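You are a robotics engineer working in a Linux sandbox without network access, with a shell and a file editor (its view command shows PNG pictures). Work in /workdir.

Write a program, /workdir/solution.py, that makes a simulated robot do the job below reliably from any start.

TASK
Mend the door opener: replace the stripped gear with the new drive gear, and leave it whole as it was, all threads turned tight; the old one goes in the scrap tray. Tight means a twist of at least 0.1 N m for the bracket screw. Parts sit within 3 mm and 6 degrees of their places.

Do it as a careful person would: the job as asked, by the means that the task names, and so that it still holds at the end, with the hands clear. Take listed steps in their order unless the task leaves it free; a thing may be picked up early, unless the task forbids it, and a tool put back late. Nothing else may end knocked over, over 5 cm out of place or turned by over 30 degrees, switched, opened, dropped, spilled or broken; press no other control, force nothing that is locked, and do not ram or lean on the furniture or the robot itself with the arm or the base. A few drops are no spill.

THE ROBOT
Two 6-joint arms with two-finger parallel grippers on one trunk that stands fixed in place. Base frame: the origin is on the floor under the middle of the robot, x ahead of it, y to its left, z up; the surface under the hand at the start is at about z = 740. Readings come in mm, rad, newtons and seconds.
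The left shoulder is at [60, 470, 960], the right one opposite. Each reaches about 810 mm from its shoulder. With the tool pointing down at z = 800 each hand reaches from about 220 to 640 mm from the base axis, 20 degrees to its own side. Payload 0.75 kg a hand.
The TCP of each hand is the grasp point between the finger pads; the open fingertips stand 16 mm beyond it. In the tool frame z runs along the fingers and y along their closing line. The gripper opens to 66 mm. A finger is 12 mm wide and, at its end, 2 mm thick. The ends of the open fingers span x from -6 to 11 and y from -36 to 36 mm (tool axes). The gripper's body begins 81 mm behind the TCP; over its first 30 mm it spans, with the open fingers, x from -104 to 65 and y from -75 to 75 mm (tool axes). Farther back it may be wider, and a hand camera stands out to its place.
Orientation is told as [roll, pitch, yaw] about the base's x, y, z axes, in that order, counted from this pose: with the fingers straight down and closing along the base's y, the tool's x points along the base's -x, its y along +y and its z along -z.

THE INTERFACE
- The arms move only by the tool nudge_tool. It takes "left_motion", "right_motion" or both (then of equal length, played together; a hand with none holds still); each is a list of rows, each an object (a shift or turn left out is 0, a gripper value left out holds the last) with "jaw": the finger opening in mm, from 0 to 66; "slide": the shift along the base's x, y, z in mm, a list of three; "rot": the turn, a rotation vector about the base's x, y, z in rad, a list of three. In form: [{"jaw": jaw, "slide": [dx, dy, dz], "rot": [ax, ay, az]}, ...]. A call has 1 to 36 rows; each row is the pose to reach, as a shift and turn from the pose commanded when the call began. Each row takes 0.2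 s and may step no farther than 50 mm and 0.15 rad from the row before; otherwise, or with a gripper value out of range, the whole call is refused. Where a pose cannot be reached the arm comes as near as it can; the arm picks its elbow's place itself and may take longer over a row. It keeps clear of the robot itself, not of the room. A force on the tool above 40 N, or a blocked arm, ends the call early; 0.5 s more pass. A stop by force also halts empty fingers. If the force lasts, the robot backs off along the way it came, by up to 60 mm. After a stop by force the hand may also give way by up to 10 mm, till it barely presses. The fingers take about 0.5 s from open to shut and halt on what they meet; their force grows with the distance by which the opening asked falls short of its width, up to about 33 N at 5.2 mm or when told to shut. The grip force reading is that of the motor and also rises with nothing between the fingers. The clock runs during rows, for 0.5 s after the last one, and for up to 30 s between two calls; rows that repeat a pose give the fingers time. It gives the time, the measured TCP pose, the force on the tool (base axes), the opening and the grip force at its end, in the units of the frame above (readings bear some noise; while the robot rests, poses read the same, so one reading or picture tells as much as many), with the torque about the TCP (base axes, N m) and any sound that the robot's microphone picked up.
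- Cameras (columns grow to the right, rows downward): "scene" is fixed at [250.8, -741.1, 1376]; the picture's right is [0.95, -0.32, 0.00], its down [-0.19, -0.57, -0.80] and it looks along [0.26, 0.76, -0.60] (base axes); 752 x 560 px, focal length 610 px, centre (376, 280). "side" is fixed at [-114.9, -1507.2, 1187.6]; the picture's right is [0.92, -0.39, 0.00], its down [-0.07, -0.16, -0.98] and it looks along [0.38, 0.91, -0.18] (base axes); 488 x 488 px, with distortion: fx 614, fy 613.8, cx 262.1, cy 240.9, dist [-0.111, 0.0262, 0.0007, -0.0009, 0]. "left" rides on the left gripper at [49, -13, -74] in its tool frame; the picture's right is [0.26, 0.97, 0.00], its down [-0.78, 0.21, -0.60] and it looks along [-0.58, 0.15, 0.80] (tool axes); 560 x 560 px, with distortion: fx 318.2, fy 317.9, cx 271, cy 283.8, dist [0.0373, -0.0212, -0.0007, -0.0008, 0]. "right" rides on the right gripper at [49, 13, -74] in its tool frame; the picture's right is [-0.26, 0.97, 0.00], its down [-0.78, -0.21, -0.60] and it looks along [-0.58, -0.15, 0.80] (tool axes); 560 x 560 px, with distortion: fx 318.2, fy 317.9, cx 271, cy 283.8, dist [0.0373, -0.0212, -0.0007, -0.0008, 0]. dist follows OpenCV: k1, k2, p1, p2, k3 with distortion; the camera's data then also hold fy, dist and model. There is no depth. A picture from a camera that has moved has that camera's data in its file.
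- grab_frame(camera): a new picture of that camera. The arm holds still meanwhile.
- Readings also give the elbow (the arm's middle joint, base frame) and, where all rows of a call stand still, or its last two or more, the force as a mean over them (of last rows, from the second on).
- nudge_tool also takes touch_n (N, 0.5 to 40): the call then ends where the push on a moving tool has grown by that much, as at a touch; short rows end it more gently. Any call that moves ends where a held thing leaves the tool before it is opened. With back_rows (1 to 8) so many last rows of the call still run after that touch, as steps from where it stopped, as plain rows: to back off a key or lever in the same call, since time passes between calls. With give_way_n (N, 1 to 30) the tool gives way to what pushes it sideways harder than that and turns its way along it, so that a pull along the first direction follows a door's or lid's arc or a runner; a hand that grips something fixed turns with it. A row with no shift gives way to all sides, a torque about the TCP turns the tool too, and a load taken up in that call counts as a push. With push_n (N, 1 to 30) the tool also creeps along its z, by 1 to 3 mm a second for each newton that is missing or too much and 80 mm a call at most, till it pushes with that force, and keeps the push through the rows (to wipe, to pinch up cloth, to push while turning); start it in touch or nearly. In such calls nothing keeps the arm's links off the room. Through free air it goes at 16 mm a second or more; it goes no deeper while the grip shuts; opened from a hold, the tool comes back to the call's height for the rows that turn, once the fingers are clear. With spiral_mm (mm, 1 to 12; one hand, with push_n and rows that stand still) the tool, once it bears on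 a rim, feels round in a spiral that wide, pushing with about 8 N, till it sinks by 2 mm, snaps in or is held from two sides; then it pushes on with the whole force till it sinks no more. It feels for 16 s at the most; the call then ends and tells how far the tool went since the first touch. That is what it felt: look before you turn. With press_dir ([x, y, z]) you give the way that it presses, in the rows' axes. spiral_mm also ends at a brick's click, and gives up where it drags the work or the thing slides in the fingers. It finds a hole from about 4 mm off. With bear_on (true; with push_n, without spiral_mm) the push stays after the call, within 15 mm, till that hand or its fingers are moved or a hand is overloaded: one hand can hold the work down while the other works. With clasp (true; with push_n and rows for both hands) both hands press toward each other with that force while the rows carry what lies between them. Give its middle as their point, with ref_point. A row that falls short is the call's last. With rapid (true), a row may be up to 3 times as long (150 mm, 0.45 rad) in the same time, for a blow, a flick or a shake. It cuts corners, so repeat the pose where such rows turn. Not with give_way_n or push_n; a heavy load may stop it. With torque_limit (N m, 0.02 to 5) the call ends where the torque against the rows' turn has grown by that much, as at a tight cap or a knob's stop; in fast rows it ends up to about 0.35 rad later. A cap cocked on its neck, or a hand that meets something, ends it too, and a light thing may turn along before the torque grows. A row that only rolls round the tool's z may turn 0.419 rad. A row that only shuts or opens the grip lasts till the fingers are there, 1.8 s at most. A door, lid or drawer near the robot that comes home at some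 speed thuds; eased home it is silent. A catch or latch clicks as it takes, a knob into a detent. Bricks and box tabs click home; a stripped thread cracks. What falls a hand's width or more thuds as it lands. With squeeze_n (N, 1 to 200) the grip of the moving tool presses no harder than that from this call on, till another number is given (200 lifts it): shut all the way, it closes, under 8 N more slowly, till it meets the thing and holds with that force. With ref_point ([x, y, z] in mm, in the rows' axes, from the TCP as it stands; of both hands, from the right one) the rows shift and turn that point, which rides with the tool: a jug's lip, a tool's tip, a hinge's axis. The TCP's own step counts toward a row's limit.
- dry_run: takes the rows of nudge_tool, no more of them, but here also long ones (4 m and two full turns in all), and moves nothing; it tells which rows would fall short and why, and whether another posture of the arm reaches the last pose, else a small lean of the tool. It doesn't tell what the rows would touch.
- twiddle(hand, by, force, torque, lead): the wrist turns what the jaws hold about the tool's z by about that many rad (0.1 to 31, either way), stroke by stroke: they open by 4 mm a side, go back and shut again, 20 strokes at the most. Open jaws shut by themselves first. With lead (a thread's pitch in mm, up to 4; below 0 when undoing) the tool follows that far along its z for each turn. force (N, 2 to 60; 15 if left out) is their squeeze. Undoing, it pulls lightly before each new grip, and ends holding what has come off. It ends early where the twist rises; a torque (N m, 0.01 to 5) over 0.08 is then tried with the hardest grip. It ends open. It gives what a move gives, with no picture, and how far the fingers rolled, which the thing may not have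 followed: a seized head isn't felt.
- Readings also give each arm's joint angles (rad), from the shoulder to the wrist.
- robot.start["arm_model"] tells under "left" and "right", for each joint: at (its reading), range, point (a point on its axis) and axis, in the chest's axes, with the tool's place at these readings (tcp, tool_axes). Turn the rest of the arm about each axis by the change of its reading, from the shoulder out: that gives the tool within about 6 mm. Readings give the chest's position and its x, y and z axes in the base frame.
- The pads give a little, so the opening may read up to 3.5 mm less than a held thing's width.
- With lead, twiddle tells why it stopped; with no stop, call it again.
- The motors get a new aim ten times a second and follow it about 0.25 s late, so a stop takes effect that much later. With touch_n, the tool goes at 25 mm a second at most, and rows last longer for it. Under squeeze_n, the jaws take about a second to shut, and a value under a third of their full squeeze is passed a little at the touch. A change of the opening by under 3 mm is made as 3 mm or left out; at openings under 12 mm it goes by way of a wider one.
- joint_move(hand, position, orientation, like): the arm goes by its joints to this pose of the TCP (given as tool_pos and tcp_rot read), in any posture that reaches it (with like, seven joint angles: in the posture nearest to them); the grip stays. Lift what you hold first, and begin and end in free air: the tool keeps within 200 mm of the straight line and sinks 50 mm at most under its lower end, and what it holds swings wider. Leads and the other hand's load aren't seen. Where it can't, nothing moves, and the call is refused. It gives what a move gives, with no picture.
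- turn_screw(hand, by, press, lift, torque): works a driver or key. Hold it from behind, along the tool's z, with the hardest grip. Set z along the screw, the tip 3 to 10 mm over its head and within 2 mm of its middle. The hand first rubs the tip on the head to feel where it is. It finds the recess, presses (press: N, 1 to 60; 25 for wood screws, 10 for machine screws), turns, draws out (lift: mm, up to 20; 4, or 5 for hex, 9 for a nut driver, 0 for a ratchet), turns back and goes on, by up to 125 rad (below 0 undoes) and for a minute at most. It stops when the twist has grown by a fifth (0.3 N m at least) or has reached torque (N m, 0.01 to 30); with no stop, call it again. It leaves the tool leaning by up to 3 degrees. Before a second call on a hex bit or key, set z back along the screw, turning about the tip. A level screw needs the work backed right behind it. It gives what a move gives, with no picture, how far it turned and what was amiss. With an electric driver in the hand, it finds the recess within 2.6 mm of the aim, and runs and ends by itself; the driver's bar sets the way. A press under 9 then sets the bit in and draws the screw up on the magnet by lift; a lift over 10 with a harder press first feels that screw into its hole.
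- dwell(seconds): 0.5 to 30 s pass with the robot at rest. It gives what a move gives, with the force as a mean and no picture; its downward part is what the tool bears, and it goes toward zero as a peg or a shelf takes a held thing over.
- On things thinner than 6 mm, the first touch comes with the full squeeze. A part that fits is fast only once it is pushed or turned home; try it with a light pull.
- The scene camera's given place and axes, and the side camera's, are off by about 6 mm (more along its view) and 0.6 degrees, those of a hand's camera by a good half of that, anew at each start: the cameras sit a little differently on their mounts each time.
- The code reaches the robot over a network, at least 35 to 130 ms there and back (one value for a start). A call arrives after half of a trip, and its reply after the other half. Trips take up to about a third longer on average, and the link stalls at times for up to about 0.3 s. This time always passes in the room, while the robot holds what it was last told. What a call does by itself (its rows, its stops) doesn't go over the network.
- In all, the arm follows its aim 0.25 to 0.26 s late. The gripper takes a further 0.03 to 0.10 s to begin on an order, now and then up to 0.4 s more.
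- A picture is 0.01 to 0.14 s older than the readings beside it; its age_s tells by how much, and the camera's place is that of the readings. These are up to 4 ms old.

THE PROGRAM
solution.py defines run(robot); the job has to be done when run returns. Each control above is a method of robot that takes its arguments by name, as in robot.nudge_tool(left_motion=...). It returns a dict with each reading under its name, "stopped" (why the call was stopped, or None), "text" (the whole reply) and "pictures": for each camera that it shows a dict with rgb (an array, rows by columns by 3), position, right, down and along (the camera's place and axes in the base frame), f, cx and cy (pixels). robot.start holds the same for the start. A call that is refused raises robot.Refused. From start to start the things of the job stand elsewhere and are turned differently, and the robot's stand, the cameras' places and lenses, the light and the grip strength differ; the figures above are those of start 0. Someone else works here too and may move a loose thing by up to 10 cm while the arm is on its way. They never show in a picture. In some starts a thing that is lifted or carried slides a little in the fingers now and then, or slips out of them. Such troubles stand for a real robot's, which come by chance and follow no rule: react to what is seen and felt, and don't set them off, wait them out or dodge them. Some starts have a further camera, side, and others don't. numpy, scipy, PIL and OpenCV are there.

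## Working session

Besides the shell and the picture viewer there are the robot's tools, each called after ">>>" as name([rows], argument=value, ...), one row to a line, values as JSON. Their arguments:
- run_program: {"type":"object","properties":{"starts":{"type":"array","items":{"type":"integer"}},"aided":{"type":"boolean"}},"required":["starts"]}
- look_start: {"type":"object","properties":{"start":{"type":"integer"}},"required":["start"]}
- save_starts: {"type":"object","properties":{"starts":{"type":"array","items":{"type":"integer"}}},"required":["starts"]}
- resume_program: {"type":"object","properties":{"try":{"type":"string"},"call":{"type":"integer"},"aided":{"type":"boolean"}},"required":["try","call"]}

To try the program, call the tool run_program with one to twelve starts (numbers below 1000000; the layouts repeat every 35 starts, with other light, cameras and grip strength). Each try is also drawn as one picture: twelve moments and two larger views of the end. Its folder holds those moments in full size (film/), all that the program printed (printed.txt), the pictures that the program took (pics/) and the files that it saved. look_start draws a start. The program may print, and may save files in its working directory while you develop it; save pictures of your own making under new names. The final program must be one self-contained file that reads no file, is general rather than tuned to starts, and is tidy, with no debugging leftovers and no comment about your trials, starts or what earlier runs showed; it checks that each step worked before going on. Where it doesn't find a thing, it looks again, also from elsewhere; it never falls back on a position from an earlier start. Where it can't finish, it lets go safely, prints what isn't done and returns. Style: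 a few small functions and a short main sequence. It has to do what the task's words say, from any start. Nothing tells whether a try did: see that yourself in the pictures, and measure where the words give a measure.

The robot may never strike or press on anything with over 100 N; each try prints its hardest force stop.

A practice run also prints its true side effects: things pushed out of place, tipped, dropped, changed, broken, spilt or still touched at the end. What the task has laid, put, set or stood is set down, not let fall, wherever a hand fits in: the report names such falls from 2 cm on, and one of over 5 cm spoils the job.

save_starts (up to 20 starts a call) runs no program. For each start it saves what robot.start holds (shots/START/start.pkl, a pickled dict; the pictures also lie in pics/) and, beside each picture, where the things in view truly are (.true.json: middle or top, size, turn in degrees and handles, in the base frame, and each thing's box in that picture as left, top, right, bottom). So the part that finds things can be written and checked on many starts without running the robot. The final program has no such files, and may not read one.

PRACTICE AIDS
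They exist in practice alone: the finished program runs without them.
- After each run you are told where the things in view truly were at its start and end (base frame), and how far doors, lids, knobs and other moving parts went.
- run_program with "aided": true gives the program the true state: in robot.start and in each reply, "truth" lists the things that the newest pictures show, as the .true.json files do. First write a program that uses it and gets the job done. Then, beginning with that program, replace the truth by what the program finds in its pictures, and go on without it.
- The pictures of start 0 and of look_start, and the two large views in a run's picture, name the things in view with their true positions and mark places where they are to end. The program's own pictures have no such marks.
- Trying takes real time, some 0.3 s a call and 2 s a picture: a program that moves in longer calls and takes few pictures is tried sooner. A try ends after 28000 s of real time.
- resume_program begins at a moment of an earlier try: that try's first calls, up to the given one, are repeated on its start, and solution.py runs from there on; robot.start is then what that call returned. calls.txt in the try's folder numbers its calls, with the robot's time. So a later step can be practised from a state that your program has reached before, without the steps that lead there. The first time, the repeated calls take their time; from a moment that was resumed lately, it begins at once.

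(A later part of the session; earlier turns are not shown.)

>>> run_program(starts=[1107,1108,1109,1110,1111,1112,1113,1114,1115,1116,1117,1118])

```text
start 1107: the program ran to its end; ended at 1492 s after 951 calls; force stops 0; side effects: none; picture: runs/132_start1107/film.png
truly, at the start (base frame, mm): new drive gear middle [487.0, 181.0, 755.0], turned -106.0 degrees; bearing bracket middle [450.0, -140.0, 818.0], turned -90.0 degrees; chain sprocket middle [450.0, -140.0, 833.0], turned -90.0 degrees; bracket screw middle [450.0, -82.0, 811.0], turned -90.0 degrees; bracket screw middle [450.0, -198.0, 811.0], turned -90.0 degrees; shaft cap middle [450.0, -140.0, 851.0], turned -90.0 degrees; stripped gear middle [450.0, -140.0, 789.0], turned -90.0 degrees; scrap tray inside top [562.0, -351.0, 744.0], turned -17.0 degrees; cross screwdriver middle [384.0, -501.0, 848.0], turned -78.0 degrees; screw block middle [349.0, -447.0, 775.0], turned -60.0 degrees
truly, at the end (base frame, mm): new drive gear middle [450.0, -140.0, 789.0], turned 165.0 degrees; bearing bracket middle [450.0, -141.0, 818.0], turned -90.0 degrees; chain sprocket middle [450.0, -140.0, 833.0], turned -91.0 degrees; bracket screw middle [450.0, -82.0, 811.0], turned -147.0 degrees; bracket screw middle [450.0, -198.0, 811.0], turned -132.0 degrees; shaft cap middle [450.0, -140.0, 851.0], turned -91.0 degrees; stripped gear middle [563.0, -346.0, 759.0], turned -76.0 degrees; scrap tray inside top [562.0, -351.0, 744.0], turned -17.0 degrees; cross screwdriver middle [384.0, -503.0, 848.0], turned -55.0 degrees; screw block middle [349.0, -448.0, 775.0], turned -59.0 degrees; scrap tray middle [562.0, -351.0, 754.0], turned -107.0 degrees
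The new gear is in, and the opener is whole again.

start 1108: the program ran to its end; ended at 1795 s after 1130 calls; force stops 1, the hardest at 40 N; side effects: none; picture: runs/132_start1108/film.png
truly, at the start (base frame, mm): new drive gear middle [505.0, 149.0, 755.0], turned 157.0 degrees; bearing bracket middle [350.0, -40.0, 818.0], turned -90.0 degrees; chain sprocket middle [350.0, -40.0, 833.0], turned -90.0 degrees; bracket screw middle [350.0, 18.0, 811.0], turned -90.0 degrees; bracket screw middle [350.0, -98.0, 811.0], turned -90.0 degrees; shaft cap middle [350.0, -40.0, 851.0], turned -90.0 degrees; stripped gear middle [350.0, -40.0, 789.0], turned -90.0 degrees; scrap tray inside top [496.0, -286.0, 744.0], turned -14.0 degrees; cross screwdriver middle [325.0, -303.0, 848.0], turned -111.0 degrees; screw block middle [325.0, -240.0, 775.0], turned -93.0 degrees; leaflet middle [709.0, -2.0, 873.0], turned -87.0 degrees; scrap tray middle [496.0, -286.0, 754.0], turned -104.0 degrees
truly, at the end (base frame, mm): new drive gear middle [350.0, -41.0, 789.0], turned -151.0 degrees; bearing bracket middle [350.0, -40.0, 818.0], turned -91.0 degrees; chain sprocket middle [270.0, -386.0, 748.0], turned 153.0 degrees; bracket screw middle [350.0, 18.0, 811.0], turned -108.0 degrees; bracket screw middle [350.0, -98.0, 811.0], turned -172.0 degrees; shaft cap middle [248.0, -170.0, 748.0], turned -129.0 degrees; stripped gear middle [496.0, -281.0, 759.0], turned -163.0 degrees; scrap tray inside top [496.0, -286.0, 744.0], turned -14.0 degrees; cross screwdriver middle [358.0, -449.0, 748.0], turned 179.0 degrees; screw block middle [325.0, -240.0, 775.0], turned -93.0 degrees; scrap tray middle [496.0, -286.0, 754.0], turned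 -104.0 degrees
Trying again: the right arm was stopped on its way.
Trying again: the tip of the screwdriver was not seen.
Trying again: the tip of the screwdriver was not seen.
Trying again: the tip of the screwdriver was not seen.
Trying again: the tip of the screwdriver was not seen.
Trying again: the tip of the screwdriver was not seen.
Trying again: the tip of the screwdriver was not seen.
Trying again: the tip of the screwdriver was not seen.
Trying again: the tip of the screwdriver was not seen.
Stopped: the tip of the screwdriver was not seen. Not done: tighten the left screw, put the screwdriver back, put the sprocket back, put the cap back, clear the hands
Trying again: the tip of the screwdriver was not seen.
Trying again: the tip of the screwdriver was not seen.
Trying again: the tip of the screwdriver was not seen.
Trying again: the tip of the screwdriver was not seen.
Trying again: the tip of the screwdriver was not seen.
Trying again: the tip of the screwdriver was not seen.
Trying again: the tip of the screwdriver was not seen.
Trying again: the tip of the screwdriver was not seen.
While clearing up: the tip of the screwdriver was not seen.

start 1109: the program ran to its end; ended at 1539 s after 959 calls; force stops 0; side effects: none; picture: runs/132_start1109/film.png
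truly, at the start (base frame, mm): new drive gear middle [466.0, 219.0, 755.0], turned 119.0 degrees; bearing bracket middle [400.0, -40.0, 818.0], turned -90.0 degrees; chain sprocket middle [400.0, -40.0, 833.0], turned -90.0 degrees; bracket screw middle [400.0, 18.0, 811.0], turned -90.0 degrees; bracket screw middle [400.0, -98.0, 811.0], turned -90.0 degrees; shaft cap middle [400.0, -40.0, 851.0], turned -90.0 degrees; stripped gear middle [400.0, -40.0, 789.0], turned -90.0 degrees; scrap tray inside top [484.0, -276.0, 744.0], turned 28.0 degrees; cross screwdriver middle [350.0, -308.0, 848.0], turned -83.0 degrees; screw block middle [321.0, -252.0, 775.0], turned -65.0 degrees; scrap tray middle [484.0, -276.0, 754.0], turned -62.0 degrees; leaflet middle [695.0, 50.0, 873.0], turned -92.0 degrees
truly, at the end (base frame, mm): new drive gear middle [400.0, -40.0, 789.0], turned 109.0 degrees; bearing bracket middle [400.0, -40.0, 818.0], turned -90.0 degrees; chain sprocket middle [400.0, -41.0, 833.0], turned -92.0 degrees; bracket screw middle [400.0, 18.0, 811.0], turned -128.0 degrees; bracket screw middle [400.0, -98.0, 811.0], turned -149.0 degrees; shaft cap middle [400.0, -40.0, 851.0], turned -91.0 degrees; stripped gear middle [484.0, -268.0, 759.0], turned -157.0 degrees; scrap tray inside top [484.0, -276.0, 744.0], turned 28.0 degrees; cross screwdriver middle [347.0, -306.0, 848.0], turned -56.0 degrees; screw block middle [321.0, -252.0, 775.0], turned -65.0 degrees; scrap tray middle [484.0, -276.0, 754.0], turned -62.0 degrees
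Trying again: the sprocket has moved.
The new gear is in, and the opener is whole again.

start 1110: the program ran to its end; ended at 1453 s after 919 calls; force stops 1, the hardest at 40 N; side effects: none; picture: runs/132_start1110/film.png
truly, at the start (base frame, mm): new drive gear middle [492.0, 149.0, 755.0], turned -155.0 degrees; bearing bracket middle [350.0, -90.0, 818.0], turned -90.0 degrees; chain sprocket middle [350.0, -90.0, 833.0], turned -90.0 degrees; bracket screw middle [350.0, -32.0, 811.0], turned -90.0 degrees; bracket screw middle [350.0, -148.0, 811.0], turned -90.0 degrees; shaft cap middle [350.0, -90.0, 851.0], turned -90.0 degrees; stripped gear middle [350.0, -90.0, 789.0], turned -90.0 degrees; scrap tray inside top [498.0, -344.0, 744.0], turned 18.0 degrees; cross screwdriver middle [307.0, -377.0, 848.0], turned -129.0 degrees; screw block middle [326.0, -316.0, 775.0], turned -111.0 degrees; scrap tray middle [498.0, -344.0, 754.0], turned -72.0 degrees
truly, at the end (base frame, mm): new drive gear middle [350.0, -90.0, 789.0], turned -145.0 degrees; bearing bracket middle [350.0, -90.0, 818.0], turned -90.0 degrees; chain sprocket middle [350.0, -90.0, 833.0], turned -90.0 degrees; bracket screw middle [350.0, -32.0, 811.0], turned -103.0 degrees; bracket screw middle [350.0, -148.0, 811.0], turned -149.0 degrees; shaft cap middle [350.0, -90.0, 851.0], turned -91.0 degrees; stripped gear middle [500.0, -339.0, 759.0], turned -167.0 degrees; scrap tray inside top [498.0, -344.0, 744.0], turned 17.0 degrees; cross screwdriver middle [306.0, -376.0, 848.0], turned -133.0 degrees; screw block middle [325.0, -317.0, 775.0], turned -111.0 degrees; scrap tray middle [498.0, -344.0, 754.0], turned -73.0 degrees
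The new gear is in, and the opener is whole again.

start 1111: the program ran to its end; ended at 1587 s after 961 calls; force stops 0; side effects: none; picture: runs/132_start1111/film.png
truly, at the start (base frame, mm): new drive gear middle [585.0, 292.0, 755.0], turned 28.0 degrees; bearing bracket middle [450.0, 10.0, 818.0], turned -90.0 degrees; chain sprocket middle [450.0, 10.0, 833.0], turned -90.0 degrees; bracket screw middle [450.0, 68.0, 811.0], turned -90.0 degrees; bracket screw middle [450.0, -48.0, 811.0], turned -90.0 degrees; shaft cap middle [450.0, 10.0, 851.0], turned -90.0 degrees; stripped gear middle [450.0, 10.0, 789.0], turned -90.0 degrees; scrap tray inside top [578.0, -189.0, 744.0], turned -7.0 degrees; cross screwdriver middle [398.0, -365.0, 848.0], turned -110.0 degrees; screw block middle [397.0, -301.0, 775.0], turned -92.0 degrees; scrap tray middle [578.0, -189.0, 754.0], turned -97.0 degrees
truly, at the end (base frame, mm): new drive gear middle [450.0, 10.0, 789.0], turned -4.0 degrees; bearing bracket middle [450.0, 11.0, 818.0], turned -91.0 degrees; chain sprocket middle [450.0, 10.0, 833.0], turned -102.0 degrees; bracket screw middle [450.0, 68.0, 811.0], turned -81.0 degrees; bracket screw middle [450.0, -48.0, 811.0], turned -71.0 degrees; shaft cap middle [450.0, 10.0, 851.0], turned -92.0 degrees; stripped gear middle [589.0, -196.0, 759.0], turned -111.0 degrees; scrap tray inside top [578.0, -189.0, 744.0], turned -7.0 degrees; cross screwdriver middle [392.0, -366.0, 848.0], turned -39.0 degrees; screw block middle [397.0, -301.0, 775.0], turned -92.0 degrees
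The new gear is in, and the opener is whole again.

start 1112: the program ran to its end; ended at 1489 s after 898 calls; force stops 0; side effects: none; picture: runs/132_start1112/film.png
truly, at the start (base frame, mm): new drive gear middle [517.0, -20.0, 755.0], turned 92.0 degrees; bearing bracket middle [350.0, -40.0, 818.0], turned -90.0 degrees; chain sprocket middle [350.0, -40.0, 833.0], turned -90.0 degrees; bracket screw middle [350.0, 18.0, 811.0], turned -90.0 degrees; bracket screw middle [350.0, -98.0, 811.0], turned -90.0 degrees; shaft cap middle [350.0, -40.0, 851.0], turned -90.0 degrees; stripped gear middle [350.0, -40.0, 789.0], turned -90.0 degrees; scrap tray inside top [491.0, -242.0, 744.0], turned 26.0 degrees; cross screwdriver middle [321.0, -385.0, 848.0], turned -118.0 degrees; screw block middle [329.0, -322.0, 775.0], turned -100.0 degrees; scrap tray middle [491.0, -242.0, 754.0], turned -64.0 degrees; leaflet middle [721.0, 22.0, 873.0], turned -97.0 degrees
truly, at the end (base frame, mm): new drive gear middle [350.0, -40.0, 789.0], turned 79.0 degrees; bearing bracket middle [350.0, -40.0, 818.0], turned -91.0 degrees; chain sprocket middle [350.0, -40.0, 833.0], turned -88.0 degrees; bracket screw middle [350.0, 18.0, 811.0], turned -177.0 degrees; bracket screw middle [350.0, -98.0, 811.0], turned 148.0 degrees; shaft cap middle [350.0, -40.0, 851.0], turned -89.0 degrees; stripped gear middle [493.0, -240.0, 759.0], turned -137.0 degrees; scrap tray inside top [491.0, -242.0, 744.0], turned 26.0 degrees; cross screwdriver middle [318.0, -389.0, 848.0], turned -44.0 degrees; screw block middle [330.0, -322.0, 775.0], turned -101.0 degrees; scrap tray middle [491.0, -242.0, 754.0], turned -64.0 degrees
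The new gear is in, and the opener is whole again.

start 1113: the program ran to its end; ended at 1848 s after 1156 calls; force stops 0; side effects: none; picture: runs/132_start1113/film.png
truly, at the start (base frame, mm): new drive gear middle [504.0, 326.0, 755.0], turned -130.0 degrees; bearing bracket middle [450.0, -40.0, 818.0], turned -90.0 degrees; chain sprocket middle [450.0, -40.0, 833.0], turned -90.0 degrees; bracket screw middle [450.0, 18.0, 811.0], turned -90.0 degrees; bracket screw middle [450.0, -98.0, 811.0], turned -90.0 degrees; shaft cap middle [450.0, -40.0, 851.0], turned -90.0 degrees; stripped gear middle [450.0, -40.0, 789.0], turned -90.0 degrees; scrap tray inside top [551.0, -258.0, 744.0], turned 15.0 degrees; cross screwdriver middle [424.0, -420.0, 848.0], turned -81.0 degrees; screw block middle [393.0, -365.0, 775.0], turned -63.0 degrees; scrap tray middle [551.0, -258.0, 754.0], turned -75.0 degrees
truly, at the end (base frame, mm): new drive gear middle [450.0, -41.0, 789.0], turned -146.0 degrees; bearing bracket middle [450.0, -40.0, 818.0], turned -91.0 degrees; chain sprocket middle [450.0, -40.0, 833.0], turned -96.0 degrees; bracket screw middle [450.0, 18.0, 811.0], turned -173.0 degrees; bracket screw middle [450.0, -98.0, 811.0], turned -148.0 degrees; shaft cap middle [450.0, -40.0, 851.0], turned -95.0 degrees; stripped gear middle [551.0, -259.0, 759.0], turned -148.0 degrees; scrap tray inside top [551.0, -258.0, 744.0], turned 15.0 degrees; cross screwdriver middle [419.0, -423.0, 848.0], turned -19.0 degrees; screw block middle [393.0, -365.0, 775.0], turned -62.0 degrees; scrap tray middle [551.0, -258.0, 754.0], turned -75.0 degrees
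The new gear is in, and the opener is whole again.

start 1114: the program ran to its end; ended at 1661 s after 1012 calls; force stops 0; side effects: none; picture: runs/132_start1114/film.png
truly, at the start (base frame, mm): new drive gear middle [683.0, 300.0, 755.0], turned 117.0 degrees; bearing bracket middle [400.0, 10.0, 818.0], turned -90.0 degrees; chain sprocket middle [400.0, 10.0, 833.0], turned -90.0 degrees; bracket screw middle [400.0, 68.0, 811.0], turned -90.0 degrees; bracket screw middle [400.0, -48.0, 811.0], turned -90.0 degrees; shaft cap middle [400.0, 10.0, 851.0], turned -90.0 degrees; stripped gear middle [400.0, 10.0, 789.0], turned -90.0 degrees; scrap tray inside top [473.0, -228.0, 744.0], turned -1.0 degrees; cross screwdriver middle [302.0, -296.0, 848.0], turned -108.0 degrees; screw block middle [300.0, -233.0, 775.0], turned -90.0 degrees; scrap tray middle [473.0, -228.0, 754.0], turned -91.0 degrees; leaflet middle [748.0, -110.0, 873.0], turned -81.0 degrees
truly, at the end (base frame, mm): new drive gear middle [400.0, 10.0, 789.0], turned 80.0 degrees; bearing bracket middle [400.0, 11.0, 818.0], turned -91.0 degrees; chain sprocket middle [400.0, 9.0, 833.0], turned -89.0 degrees; bracket screw middle [400.0, 68.0, 811.0], turned -150.0 degrees; bracket screw middle [400.0, -48.0, 811.0], turned -111.0 degrees; shaft cap middle [400.0, 10.0, 851.0], turned -88.0 degrees; stripped gear middle [475.0, -225.0, 759.0], turned -113.0 degrees; scrap tray inside top [473.0, -228.0, 744.0], turned -1.0 degrees; cross screwdriver middle [296.0, -297.0, 848.0], turned -38.0 degrees; screw block middle [300.0, -233.0, 775.0], turned -90.0 degrees; scrap tray middle [473.0, -228.0, 754.0], turned -91.0 degrees
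The new gear is in, and the opener is whole again.

start 1115: the program ran to its end; ended at 1477 s after 913 calls; force stops 0; side effects: none; picture: runs/132_start1115/film.png
truly, at the start (base frame, mm): new drive gear middle [554.0, 169.0, 755.0], turned -107.0 degrees; bearing bracket middle [400.0, -40.0, 818.0], turned -90.0 degrees; chain sprocket middle [400.0, -40.0, 833.0], turned -90.0 degrees; bracket screw middle [400.0, 18.0, 811.0], turned -90.0 degrees; bracket screw middle [400.0, -98.0, 811.0], turned -90.0 degrees; shaft cap middle [400.0, -40.0, 851.0], turned -90.0 degrees; stripped gear middle [400.0, -40.0, 789.0], turned -90.0 degrees; scrap tray inside top [527.0, -282.0, 744.0], turned -5.0 degrees; cross screwdriver middle [383.0, -379.0, 848.0], turned -74.0 degrees; screw block middle [346.0, -329.0, 775.0], turned -56.0 degrees; scrap tray middle [527.0, -282.0, 754.0], turned -95.0 degrees
truly, at the end (base frame, mm): new drive gear middle [400.0, -40.0, 789.0], turned -51.0 degrees; bearing bracket middle [400.0, -40.0, 818.0], turned -91.0 degrees; chain sprocket middle [400.0, -40.0, 833.0], turned -61.0 degrees; bracket screw middle [400.0, 18.0, 811.0], turned -163.0 degrees; bracket screw middle [400.0, -98.0, 811.0], turned -49.0 degrees; shaft cap middle [400.0, -40.0, 851.0], turned -92.0 degrees; stripped gear middle [529.0, -276.0, 759.0], turned -161.0 degrees; scrap tray inside top [527.0, -282.0, 744.0], turned -5.0 degrees; cross screwdriver middle [379.0, -378.0, 848.0], turned -48.0 degrees; screw block middle [346.0, -329.0, 775.0], turned -56.0 degrees; scrap tray middle [527.0, -282.0, 754.0], turned -95.0 degrees
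The new gear is in, and the opener is whole again.

start 1116: the program ran to its end; ended at 1498 s after 919 calls; force stops 0; side effects: none; picture: runs/132_start1116/film.png
truly, at the start (base frame, mm): new drive gear middle [530.0, 378.0, 755.0], turned 179.0 degrees; bearing bracket middle [400.0, 10.0, 818.0], turned -90.0 degrees; chain sprocket middle [400.0, 10.0, 833.0], turned -90.0 degrees; bracket screw middle [400.0, 68.0, 811.0], turned -90.0 degrees; bracket screw middle [400.0, -48.0, 811.0], turned -90.0 degrees; shaft cap middle [400.0, 10.0, 851.0], turned -90.0 degrees; stripped gear middle [400.0, 10.0, 789.0], turned -90.0 degrees; scrap tray inside top [429.0, -247.0, 744.0], turned -2.0 degrees; cross screwdriver middle [320.0, -327.0, 848.0], turned -99.0 degrees; screw block middle [307.0, -265.0, 775.0], turned -81.0 degrees; scrap tray middle [429.0, -247.0, 754.0], turned -92.0 degrees
truly, at the end (base frame, mm): new drive gear middle [400.0, 10.0, 789.0], turned 98.0 degrees; bearing bracket middle [401.0, 10.0, 818.0], turned -90.0 degrees; chain sprocket middle [400.0, 9.0, 833.0], turned -90.0 degrees; bracket screw middle [400.0, 68.0, 811.0], turned 175.0 degrees; bracket screw middle [400.0, -48.0, 811.0], turned -113.0 degrees; shaft cap middle [400.0, 10.0, 851.0], turned -90.0 degrees; stripped gear middle [437.0, -242.0, 759.0], turned -135.0 degrees; scrap tray inside top [429.0, -247.0, 744.0], turned -2.0 degrees; cross screwdriver middle [321.0, -328.0, 848.0], turned -108.0 degrees; screw block middle [306.0, -265.0, 775.0], turned -81.0 degrees; scrap tray middle [429.0, -247.0, 754.0], turned -92.0 degrees
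The new gear is in, and the opener is whole again.

start 1117: the program ran to its end; ended at 1723 s after 1048 calls; force stops 0; side effects: none; picture: runs/132_start1117/film.png
truly, at the start (base frame, mm): new drive gear middle [612.0, 176.0, 755.0], turned 76.0 degrees; bearing bracket middle [450.0, 60.0, 818.0], turned -90.0 degrees; chain sprocket middle [450.0, 60.0, 833.0], turned -90.0 degrees; bracket screw middle [450.0, 118.0, 811.0], turned -90.0 degrees; bracket screw middle [450.0, 2.0, 811.0], turned -90.0 degrees; shaft cap middle [450.0, 60.0, 851.0], turned -90.0 degrees; stripped gear middle [450.0, 60.0, 789.0], turned -90.0 degrees; scrap tray inside top [674.0, -151.0, 744.0], turned -35.0 degrees; cross screwdriver middle [349.0, -235.0, 848.0], turned -121.0 degrees; screw block middle [360.0, -173.0, 775.0], turned -103.0 degrees; scrap tray middle [674.0, -151.0, 754.0], turned -125.0 degrees
truly, at the end (base frame, mm): new drive gear middle [450.0, 60.0, 789.0], turned 82.0 degrees; bearing bracket middle [450.0, 60.0, 818.0], turned -91.0 degrees; chain sprocket middle [450.0, 60.0, 833.0], turned -85.0 degrees; bracket screw middle [450.0, 118.0, 811.0], turned -145.0 degrees; bracket screw middle [450.0, 2.0, 811.0], turned -109.0 degrees; shaft cap middle [450.0, 60.0, 851.0], turned -86.0 degrees; stripped gear middle [679.0, -150.0, 759.0], turned -116.0 degrees; scrap tray inside top [674.0, -151.0, 744.0], turned -35.0 degrees; cross screwdriver middle [342.0, -235.0, 848.0], turned -52.0 degrees; screw block middle [361.0, -173.0, 775.0], turned -103.0 degrees
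The new gear is in, and the opener is whole again.

start 1118: the program ran to its end; ended at 1578 s after 1011 calls; force stops 1, the hardest at 40 N; side effects: none; picture: runs/132_start1118/film.png
truly, at the start (base frame, mm): new drive gear middle [669.0, 333.0, 755.0], turned -54.0 degrees; bearing bracket middle [450.0, 60.0, 818.0], turned -90.0 degrees; chain sprocket middle [450.0, 60.0, 833.0], turned -90.0 degrees; bracket screw middle [450.0, 118.0, 811.0], turned -90.0 degrees; bracket screw middle [450.0, 2.0, 811.0], turned -90.0 degrees; shaft cap middle [450.0, 60.0, 851.0], turned -90.0 degrees; stripped gear middle [450.0, 60.0, 789.0], turned -90.0 degrees; scrap tray inside top [526.0, -141.0, 744.0], turned -33.0 degrees; cross screwdriver middle [385.0, -234.0, 848.0], turned -76.0 degrees; screw block middle [349.0, -182.0, 775.0], turned -58.0 degrees; scrap tray middle [526.0, -141.0, 754.0], turned -123.0 degrees
truly, at the end (base frame, mm): new drive gear middle [450.0, 60.0, 789.0], turned -129.0 degrees; bearing bracket middle [450.0, 61.0, 818.0], turned -89.0 degrees; chain sprocket middle [450.0, 60.0, 833.0], turned -84.0 degrees; bracket screw middle [450.0, 118.0, 811.0], turned -174.0 degrees; bracket screw middle [450.0, 2.0, 811.0], turned 124.0 degrees; shaft cap middle [450.0, 60.0, 851.0], turned -29.0 degrees; stripped gear middle [540.0, -138.0, 759.0], turned -104.0 degrees; scrap tray inside top [526.0, -141.0, 744.0], turned -33.0 degrees; cross screwdriver middle [379.0, -237.0, 848.0], turned -17.0 degrees; screw block middle [349.0, -182.0, 775.0], turned -58.0 degrees
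Trying again: the scrap tray has moved.
Trying again: the scrap tray has moved.
The new gear is in, and the opener is whole again.
```

```bash
cd /workdir/dev; cmp ../solution.py final_132.py && cp final_132.py fallback.py; ls ../runs/132_start1108; head -5 ../runs/132_start1108/calls.txt | cut -c1-300; grep -n -i "stop" ../runs/132_start1108/calls.txt | cut -c1-260 | head -30; cat pp.py
```

```text
calls.txt
film
film.png
pics
printed.txt
solution.py
1 0.9 s joint_move
2 3.1 s nudge_tool
3 8.0 s nudge_tool
4 9.1 s dwell
5 9.2 s grab_frame
"""pp.py run start n1 n2 ... : sheet of a final run's pictures"""
import sys,glob,cv2,numpy as np
r,s=map(int,sys.argv[1:3]); d=f'/workdir/runs/{r:03d}_start{s}/pics/'
ims=[]
for n in sys.argv[3:]:
    f=glob.glob(d+f'{int(n):03d}_*.png')[0]; im=cv2.imread(f); im=cv2.resize(im,(480*im.shape[1]//im.shape[0],480))[:, :480] if im.shape[0]==im.shape[1] else cv2.copyMakeBorder(cv2.resize(im,(480,357)),0,123,0,0,0)
    im=np.ascontiguousarray(im); cv2.putText(im,f.split('/')[-1],(5,20),0,.6,(0,255,255),2); ims.append(im)
w=min(4,len(ims)) if len(ims)!=6 else 3
while len(ims)%w: ims.append(0*ims[0])
cv2.imwrite('/workdir/dev/a.png',np.vstack([np.hstack(ims[i:i+w]) for i in range(0,len(ims),w)]))
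```

```bash
cd /workdir/dev; cat p/h_driver.py
```

```text
# ---------------------------------------------------------------- tightening with the screwdriver

HANDLE, SLEEVE, BIT, SLANT, SWEEP, TIGHT = 132, 189.3, 4.5, .43, .9, .27


def sight_driver(arm):
    """Look down on the block and note its place. Gives the screwdriver's axis if it stands there as expected."""
    block, driver = arm.bench.block, arm.bench.driver
    was = block.T
    arm.travel(arm.within_reach(was @ HOLSTER @ pose((0, 25, 260), pointing(0))))
    view = arm.view()
    T, good = block.search(view, TABLE, block.T, 130)
    say('block', gap_to(block.T, T)[:3], good); tell(arm.bench, 'screw block', 'screwdriver')  #D
    if good > .5:
        block.T = flat(T)
    else:
        arm.bench.find(block)
    driver.T = block.T @ HOLSTER
    ends = [P[:3, 3] - driver.T[:3, 3] for P in view.patches(yellow, driver.T[2, 3] + 195, (34, 34))]
    axis = min(ends, key=norm, default=np.full(3, 99))
    say('driver', axis)  #D
    if good < .5 or norm((block.T - was)[:2, 3]) > 25 or norm(axis[:2]) > 18:
        raise Missed('the screwdriver was not seen standing in its block')
    return axis


def take_driver(bench):
    """Draw the screwdriver out of its block, with the hand tilted against it. Gives the arm."""
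    arm, driver = bench.nearest(bench.driver.T), bench.driver
    arm.jaw(64, 1)
    axis, ahead = sight_driver(arm), heading(driver.T[:3, 3] - arm.shoulder)
    square = (heading(driver.T[:, 0]) - ahead + np.pi / 4) % (np.pi / 2) - np.pi / 4
    driver.T = pose(driver.T[:3, 3], turn(np.cross(UP, axis / norm(axis))) @ turn(UP * (ahead + square)))
    grip = pose(UP * HANDLE, pointing(0, SLANT)) @ pose((-2, 0, 0))
    hand = driver.T @ grip
    arm.go(raised(hand, 115))
    arm.go(hand, 12)
    arm.settle(hand, 1.5)
    arm.jaw(0, 3, squeeze_n=200)
    say('pinched', gap_to(hand, arm.true())[:3], arm.get('finger_gap'), arm.get('ft_force'))  #D
    driver.grip, driver.held = grip, inv(raised(grip, (arm.true() - hand)[2, 3]))
    arm.load, driver.places, driver.T, driver.collar = driver, [driver.T], None, None
    arm.go(raised(hand, 85), 8, free=False)
    say('lifted', gap_to(hand, arm.true())[:3], arm.get('finger_gap'), arm.get('ft_force'))  #D
    arm.check_grip()
    return arm


def dark_tip(views, u, span=36):
    """The upper end of the narrow patch near the pixel u that is dark in all these views, if there is one."""
    x, y = np.maximum(u - span, 0).astype(int)
    light = np.max([view.rgb[y:y + 2 * span, x:x + 2 * span, :3].max(2) for view in views], 0)
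    sharp, soft = (cv2.GaussianBlur(light, (0, 0), sigma) for sigma in (1, 3))
    around = cv2.morphologyEx(soft, cv2.MORPH_CLOSE, np.ones((21, 21)))
    at = np.unravel_index(np.argmin(soft / around), soft.shape)
    _, labels = cv2.connectedComponents((sharp < .7 * sharp[at] + .3 * around[at]).astype(np.uint8))
    patch = np.argwhere(labels == labels[at])[:, ::-1]
    end = patch[patch[:, 1] < patch[0, 1] + 12]
    say('dark', end.mean(0) + (x, y), np.ptp(patch, axis=0), soft[at] / around[at])  #D
    if np.ptp(end[:, 0]) < 17 and end[0, 1] > max(at[0] - 12, 0) and soft[at] < .8 * around[at]:
        return end.mean(0) + (x, y)


def collar_length(view, T):
    """The yellow collar's length in the picture: it grows as the screwdriver slants in the fingers."""
    u = np.linspace(*view.project(apply(T, [UP * 60, UP * HANDLE])), 800)
    yellowness = view.colour(u + np.array([[[-3, 0]], [[0, 0]], [[3, 0]]])).sum(0) @ [.5, .5, -1, 0]
    rise = yellowness[12:] - yellowness[:-12]
    return norm(view.ray(u[rise.argmax()]) - view.ray(u[rise.argmin()]))


def slide_of(view, T):
    """How far the screwdriver has slid down from the pose T, by the end of its sleeve near the picture's border."""
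    slides = np.arange(25, -25, -.25)
    u = view.project(apply(T, [[(-10, y, SLEEVE - slide) for slide in slides] for y in (-8.4, 8.4)]))
    r, g, b, _ = view.colour(u).mean(0).T
    slide = slides[np.argmax(np.where(u[..., 1].min(0) > len(view.rgb), slides <= 0, b < .3 * (r + g) - 8))]
    return slide if abs(slide) > 3 else 0


def sight_tip(arm, views):
    """Note how the screwdriver sits in the fingers: roughly by its handle, then by its tip if that is in view."""
    driver, view, tool = arm.load, views[-1], arm.true()
    slide, collar = slide_of(view, tool @ driver.held), collar_length(view, tool @ driver.held)
    swing = 3.7 * (collar + .003 * slide - driver.collar) if driver.collar else 0
    driver.held, driver.collar = about(PINCH, [0, swing, 0]) @ driver.held @ pose(-UP * slide), collar
    say('collar', driver.collar, slide, driver.held[:3, 3])  #D
    now, eye = tool @ driver.held, view.T[:3, 3]
    pinch, bit = apply(tool, PINCH), apply(now, UP * BIT)
    u = dark_tip(views, view.project(bit))
    if u is None:
        return view.project(bit)[1] < 10
    axis = pinch - eye - view.ray(u) * ((bit - eye) @ now[:3, 2]) / (view.ray(u) @ now[:3, 2])
    driver.held = inv(tool) @ about(pinch, np.cross((pinch - bit) / norm(pinch - bit), axis / norm(axis))) @ now
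    say('tip', driver.held[:3, 3], (arm.true() @ driver.held)[:3, 3]); tell(arm.bench, 'screwdriver')  #D
    return True


def hover(arm, T):
    """Hold the screwdriver at the pose T, having seen it against more than one background. Gives the last view."""
    views = []
    for shift in (14, 0, -14, 0):
        arm.travel(arm.within_reach(T @ pose((abs(shift) / 2, shift, abs(shift))) @ inv(arm.load.held), 2))
        views.append(arm.view())
        if not shift and sight_tip(arm, views):
            return views[-1]
    raise Missed('the tip of the screwdriver was not seen')


def pinpoint(view, E, p):
    """Where the view shows the small round mark E that should lie at the point p, and how well."""
    T, good, _ = best_fit(fit(view, E, pose(p), p, spread(4, 4, .1, .01, .01, .01), guess, (5, 3, 2, 2))
                          for guess in sweep(view, E, pose(p), 15, 2, 2) + [pose(p)])
    say('pinpoint', T[:3, 3] - p, good)  #D
    return T[:3, 3], good


def driving(arm, head, angle, height):
    """The screwdriver's pose over a head, leaning outward no more than the arm's reach needs."""
    for tilt in np.arange(0, .33, .01):
        T = pose(head, pointing(heading(head - arm.shoulder), tilt) @ DOWN) @ level((0, 0, 0), angle)
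        if norm(arm.stretch(T @ inv(arm.load.held))) < 592:
            break
    return T @ pose(UP * height)


def drive(arm, head):
    """Bear down on a head and swing the hand round the tip. Tells whether the screw came tight."""
    driver, twists, trim = arm.load, [0], np.zeros(3)
    for angle in np.arange(SWEEP, -SWEEP - .4, -.11):
        trim[2] = max((arm.true() @ driver.held)[2, 3] - head[2], -4)
        T = driving(arm, head + trim, angle, 0)
        arm.go(T @ inv(driver.held), free=False, bear=.025 + .04 * max(twists[-1], 0))
        arm.check_grip()
        trim[:2] += .4 * (head - (arm.true() @ driver.held)[:3, 3])[:2]
        twists.append(arm.get('moment') @ T[:3, 2])
        say('  sweep', angle, (arm.true() @ driver.held)[:3, 3] - head, arm.get('ft_force') @ T[:3, :3], twists[-1], [t['yaw'] for t in DEV.get('truth', []) if t['name'] == 'bracket screw' and abs(t['centre'][1] - head[1]) < 30])  #D
        tight = min(twists[-2:]) > TIGHT or twists[-1] > 1.6 * TIGHT
        if tight or angle < -SWEEP and twists[-1] < TIGHT / 2:
            break
    for height in range(20, 70, 10):
        arm.go(raised(driving(arm, head, angle + .08, 0), height) @ inv(driver.held), 6, free=False)
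        say('  out', (arm.true() @ driver.held)[:3, 3] - head)  #D
        if (arm.true() @ driver.held)[2, 3] > head[2] + 10:
            return tight
    raise Failed('the screwdriver is caught in a screw')


def tighten(bench, name):
    """Tighten a screw with the screwdriver, which is gripped anew when it has turned in the fingers."""
    driver, place = bench.driver, apply(bench.opener.T, SCREWS[name])
    for shift in 3 * SHIFTS:
        if bench.holder() and abs(lean(driver.held) - SLANT) > .11:
            return_driver(bench)
        arm = bench.holder() or take_driver(bench)
        view = hover(arm, driving(arm, apply(bench.opener.T, SCREWS['right']), SWEEP, 22))
        if name != 'right':
            arm.travel(driving(arm, place, SWEEP, 22) @ inv(driver.held))
            view = arm.view()
        head, good = pinpoint(view, HEAD, place)
        head = (head if good > .6 else place) + shift
        say('lean', lean(driving(arm, head, SWEEP, 0)), lean(driving(arm, head, 0, 0)))  #D
        arm.go(driving(arm, head, SWEEP, 14) @ inv(driver.held))
        arm.land(driver.held[:3, 3], head, 4.5, 4)
        if drive(arm, head):
            return
    raise Failed(f'the {name} screw does not come tight')


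def stand_driver(arm):
    """Lower the screwdriver into its hole and let go."""
    block, driver = arm.bench.block, arm.load
    yaw = heading(driver.places[0][:, 0])
    aside = pose((-30 - 6 * driver.misses, 18 + 2 * driver.misses, 0))
    view = hover(arm, level(apply(block.T @ HOLSTER, UP * 92), yaw) @ aside)
    guesses = [block.T, *sweep(view, block.edges, block.T, 60)]
    T, good = best_fit(block.fit(view, guess, (5, 5, 2), (.01, .01)) for guess in guesses)
    say('block', gap_to(block.T, T)[:3], good)  #D
    hole, clear = pinpoint(view, HOLE, apply(flat(T) @ HOLSTER, UP * 65))
    if min(good / .2, clear / .5) < 1:
        raise Missed('the hole in the screwdriver block was not seen')
    block.T = flat(T)
    hand = level(hole - UP * 65, yaw) @ inv(driver.held)
    arm.go(raised(hand, 82))
    arm.land(driver.held[:3, 3], hole + SHIFTS[driver.misses % 6], 6, 8)
    arm.ease(hand, -1)
    arm.press(hand, 5)
    say('stood', gap_to(hand, arm.true())[:3], arm.get('ft_force'))  #D
    if not -10 < arm.true()[2, 3] - hand[2, 3] < 15:
        arm.go(raised(hand, 90), 8, free=False)
        raise Missed('the screwdriver does not go into its block')
    arm.jaw(60)
    arm.load, driver.T = None, hand @ driver.held
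    arm.go(raised(arm.true(), 115), 15, free=False)


def return_driver(bench):
    if bench.holder():
        stand_driver(bench.holder())
    sight_driver(bench.working)
```

View /workdir/runs/132_start1108/film.png

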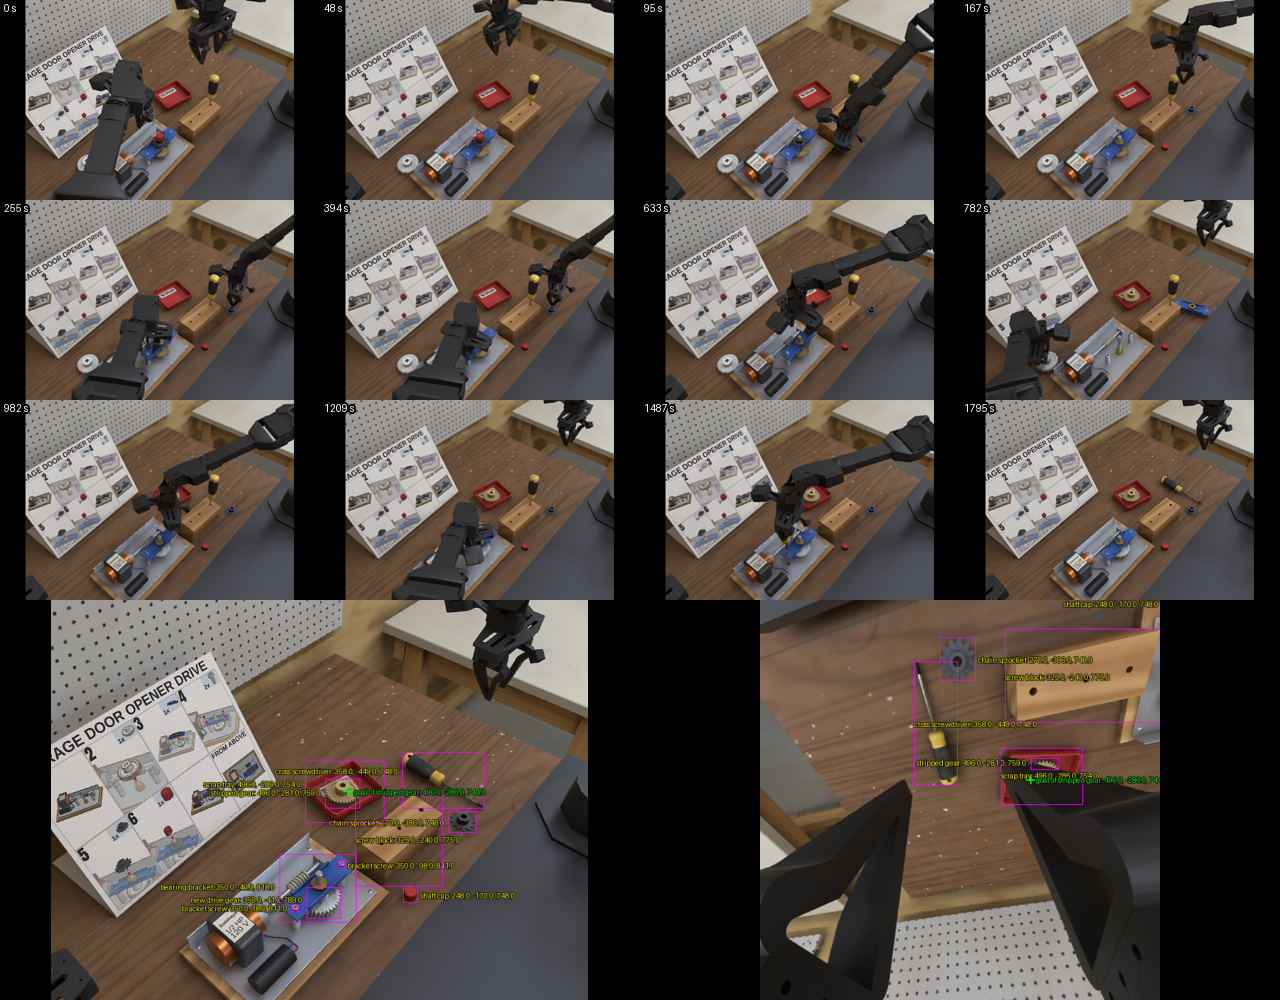

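```bash
cd /workdir/dev; ls ../runs/132_start1108/pics | grep png | tail -112 | tr '\n' ' '; echo; awk '$2>1400 && $2<1560' ../runs/132_start1108/calls.txt | tr '\n' ';' | sed 's/nudge_tool/n/g; s/grab_frame/G/g; s/dwell/d/g; s/ s / /g'
```

```text
1094_right.png 1097_right.png 1100_right.png 1103_right.png 1106_right.png 1109_right.png 1112_right.png 1115_right.png 1118_right.png 1121_right.png 1124_right.png 1127_right.png 1130_right.png 1133_right.png 1136_right.png 1139_right.png 1142_right.png 1145_right.png 1148_right.png 1152_right.png 1155_right.png 1158_right.png 1161_right.png 1164_right.png 1167_right.png 116_right.png 1170_right.png 1173_right.png 1176_right.png 1179_right.png 1182_right.png 1185_right.png 1188_right.png 119_right.png 121_scene.png 124_right.png 128_right.png 137_right.png 151_right.png 161_right.png 166_left.png 171_left.png 174_left.png 226_left.png 229_left.png 277_left.png 280_left.png 295_right.png 300_right.png 303_right.png 355_right.png 358_right.png 410_right.png 413_right.png 420_right.png 442_right.png 445_right.png 454_right.png 465_right.png 484_right.png 487_right.png 495_right.png 501_left.png 521_left.png 544_left.png 549_right.png 568_right.png 586_right.png 591_left.png 596_left.png 599_left.png 607_right.png 612_right.png 615_right.png 622_right.png 627_right.png 630_right.png 677_right.png 680_right.png 732_right.png 735_right.png 742_left.png 747_left.png 750_left.png 794_left.png 797_left.png 850_left.png 853_left.png 859_right.png 866_right.png 869_right.png 900_right.png 903_right.png 910_right.png 948_right.png 951_right.png 954_right.png 957_right.png 960_right.png 963_right.png 966_right.png 969_right.png 972_right.png 975_right.png 978_right.png 981_right.png 984_right.png 987_right.png 990_right.png 993_right.png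 996_right.png 999_right.png 
820 1400.2 n;821 1402.0 n;822 1403.8 n;823 1405.6 n;824 1407.4 n;825 1409.2 n;826 1411.0 n;827 1412.0 n;828 1413.8 n;829 1415.6 n;830 1417.4 n;831 1419.2 n;832 1421.0 n;833 1422.8 n;834 1424.5 n;835 1426.8 n;836 1431.8 n;837 1432.9 d;838 1433.0 G;839 1434.1 n;840 1435.2 d;841 1435.2 G;842 1437.2 n;843 1439.0 n;844 1442.4 n;845 1444.2 n;846 1446.4 n;847 1447.7 d;848 1447.8 G;849 1449.0 n;850 1450.2 n;851 1451.4 n;852 1452.6 n;853 1453.8 n;854 1455.0 n;855 1456.1 n;856 1457.3 n;857 1458.5 n;858 1459.7 n;859 1461.1 n;860 1462.3 n;861 1464.2 n;862 1465.1 n;863 1467.0 n;864 1468.7 n;865 1470.6 n;866 1472.4 n;867 1474.2 n;868 1476.0 n;869 1477.8 n;870 1479.6 n;871 1481.4 n;872 1483.2 n;873 1485.0 n;874 1486.8 n;875 1488.5 n;876 1490.3 n;877 1491.3 n;878 1493.1 n;879 1495.9 n;880 1497.0 n;881 1498.8 n;882 1501.9 n;883 1505.8 n;884 1506.9 d;885 1507.0 G;886 1509.0 n;887 1510.1 d;888 1510.2 G;889 1511.3 n;890 1512.4 d;891 1512.5 G;892 1513.6 n;893 1514.7 d;894 1514.8 G;895 1516.7 n;896 1517.8 d;897 1517.9 G;898 1519.8 n;899 1520.8 d;900 1521.0 G;901 1522.0 n;902 1523.2 d;903 1523.3 G;904 1524.3 n;905 1525.4 d;906 1525.5 G;907 1530.6 n;908 1531.7 d;909 1531.8 G;910 1536.9 n;911 1538.0 d;912 1538.1 G;913 1540.2 n;914 1541.2 d;915 1541.3 G;916 1542.4 n;917 1543.5 d;918 1543.6 G;919 1544.7 n;920 1545.8 d;921 1545.9 G;922 1547.0 n;923 1548.0 d;924 1548.1 G;925 1550.0 n;926 1551.1 d;927 1551.2 G;928 1552.3 n;929 1553.4 d;930 1553.5 G;931 1554.6 n;932 1555.7 d;933 1555.8 G;
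```

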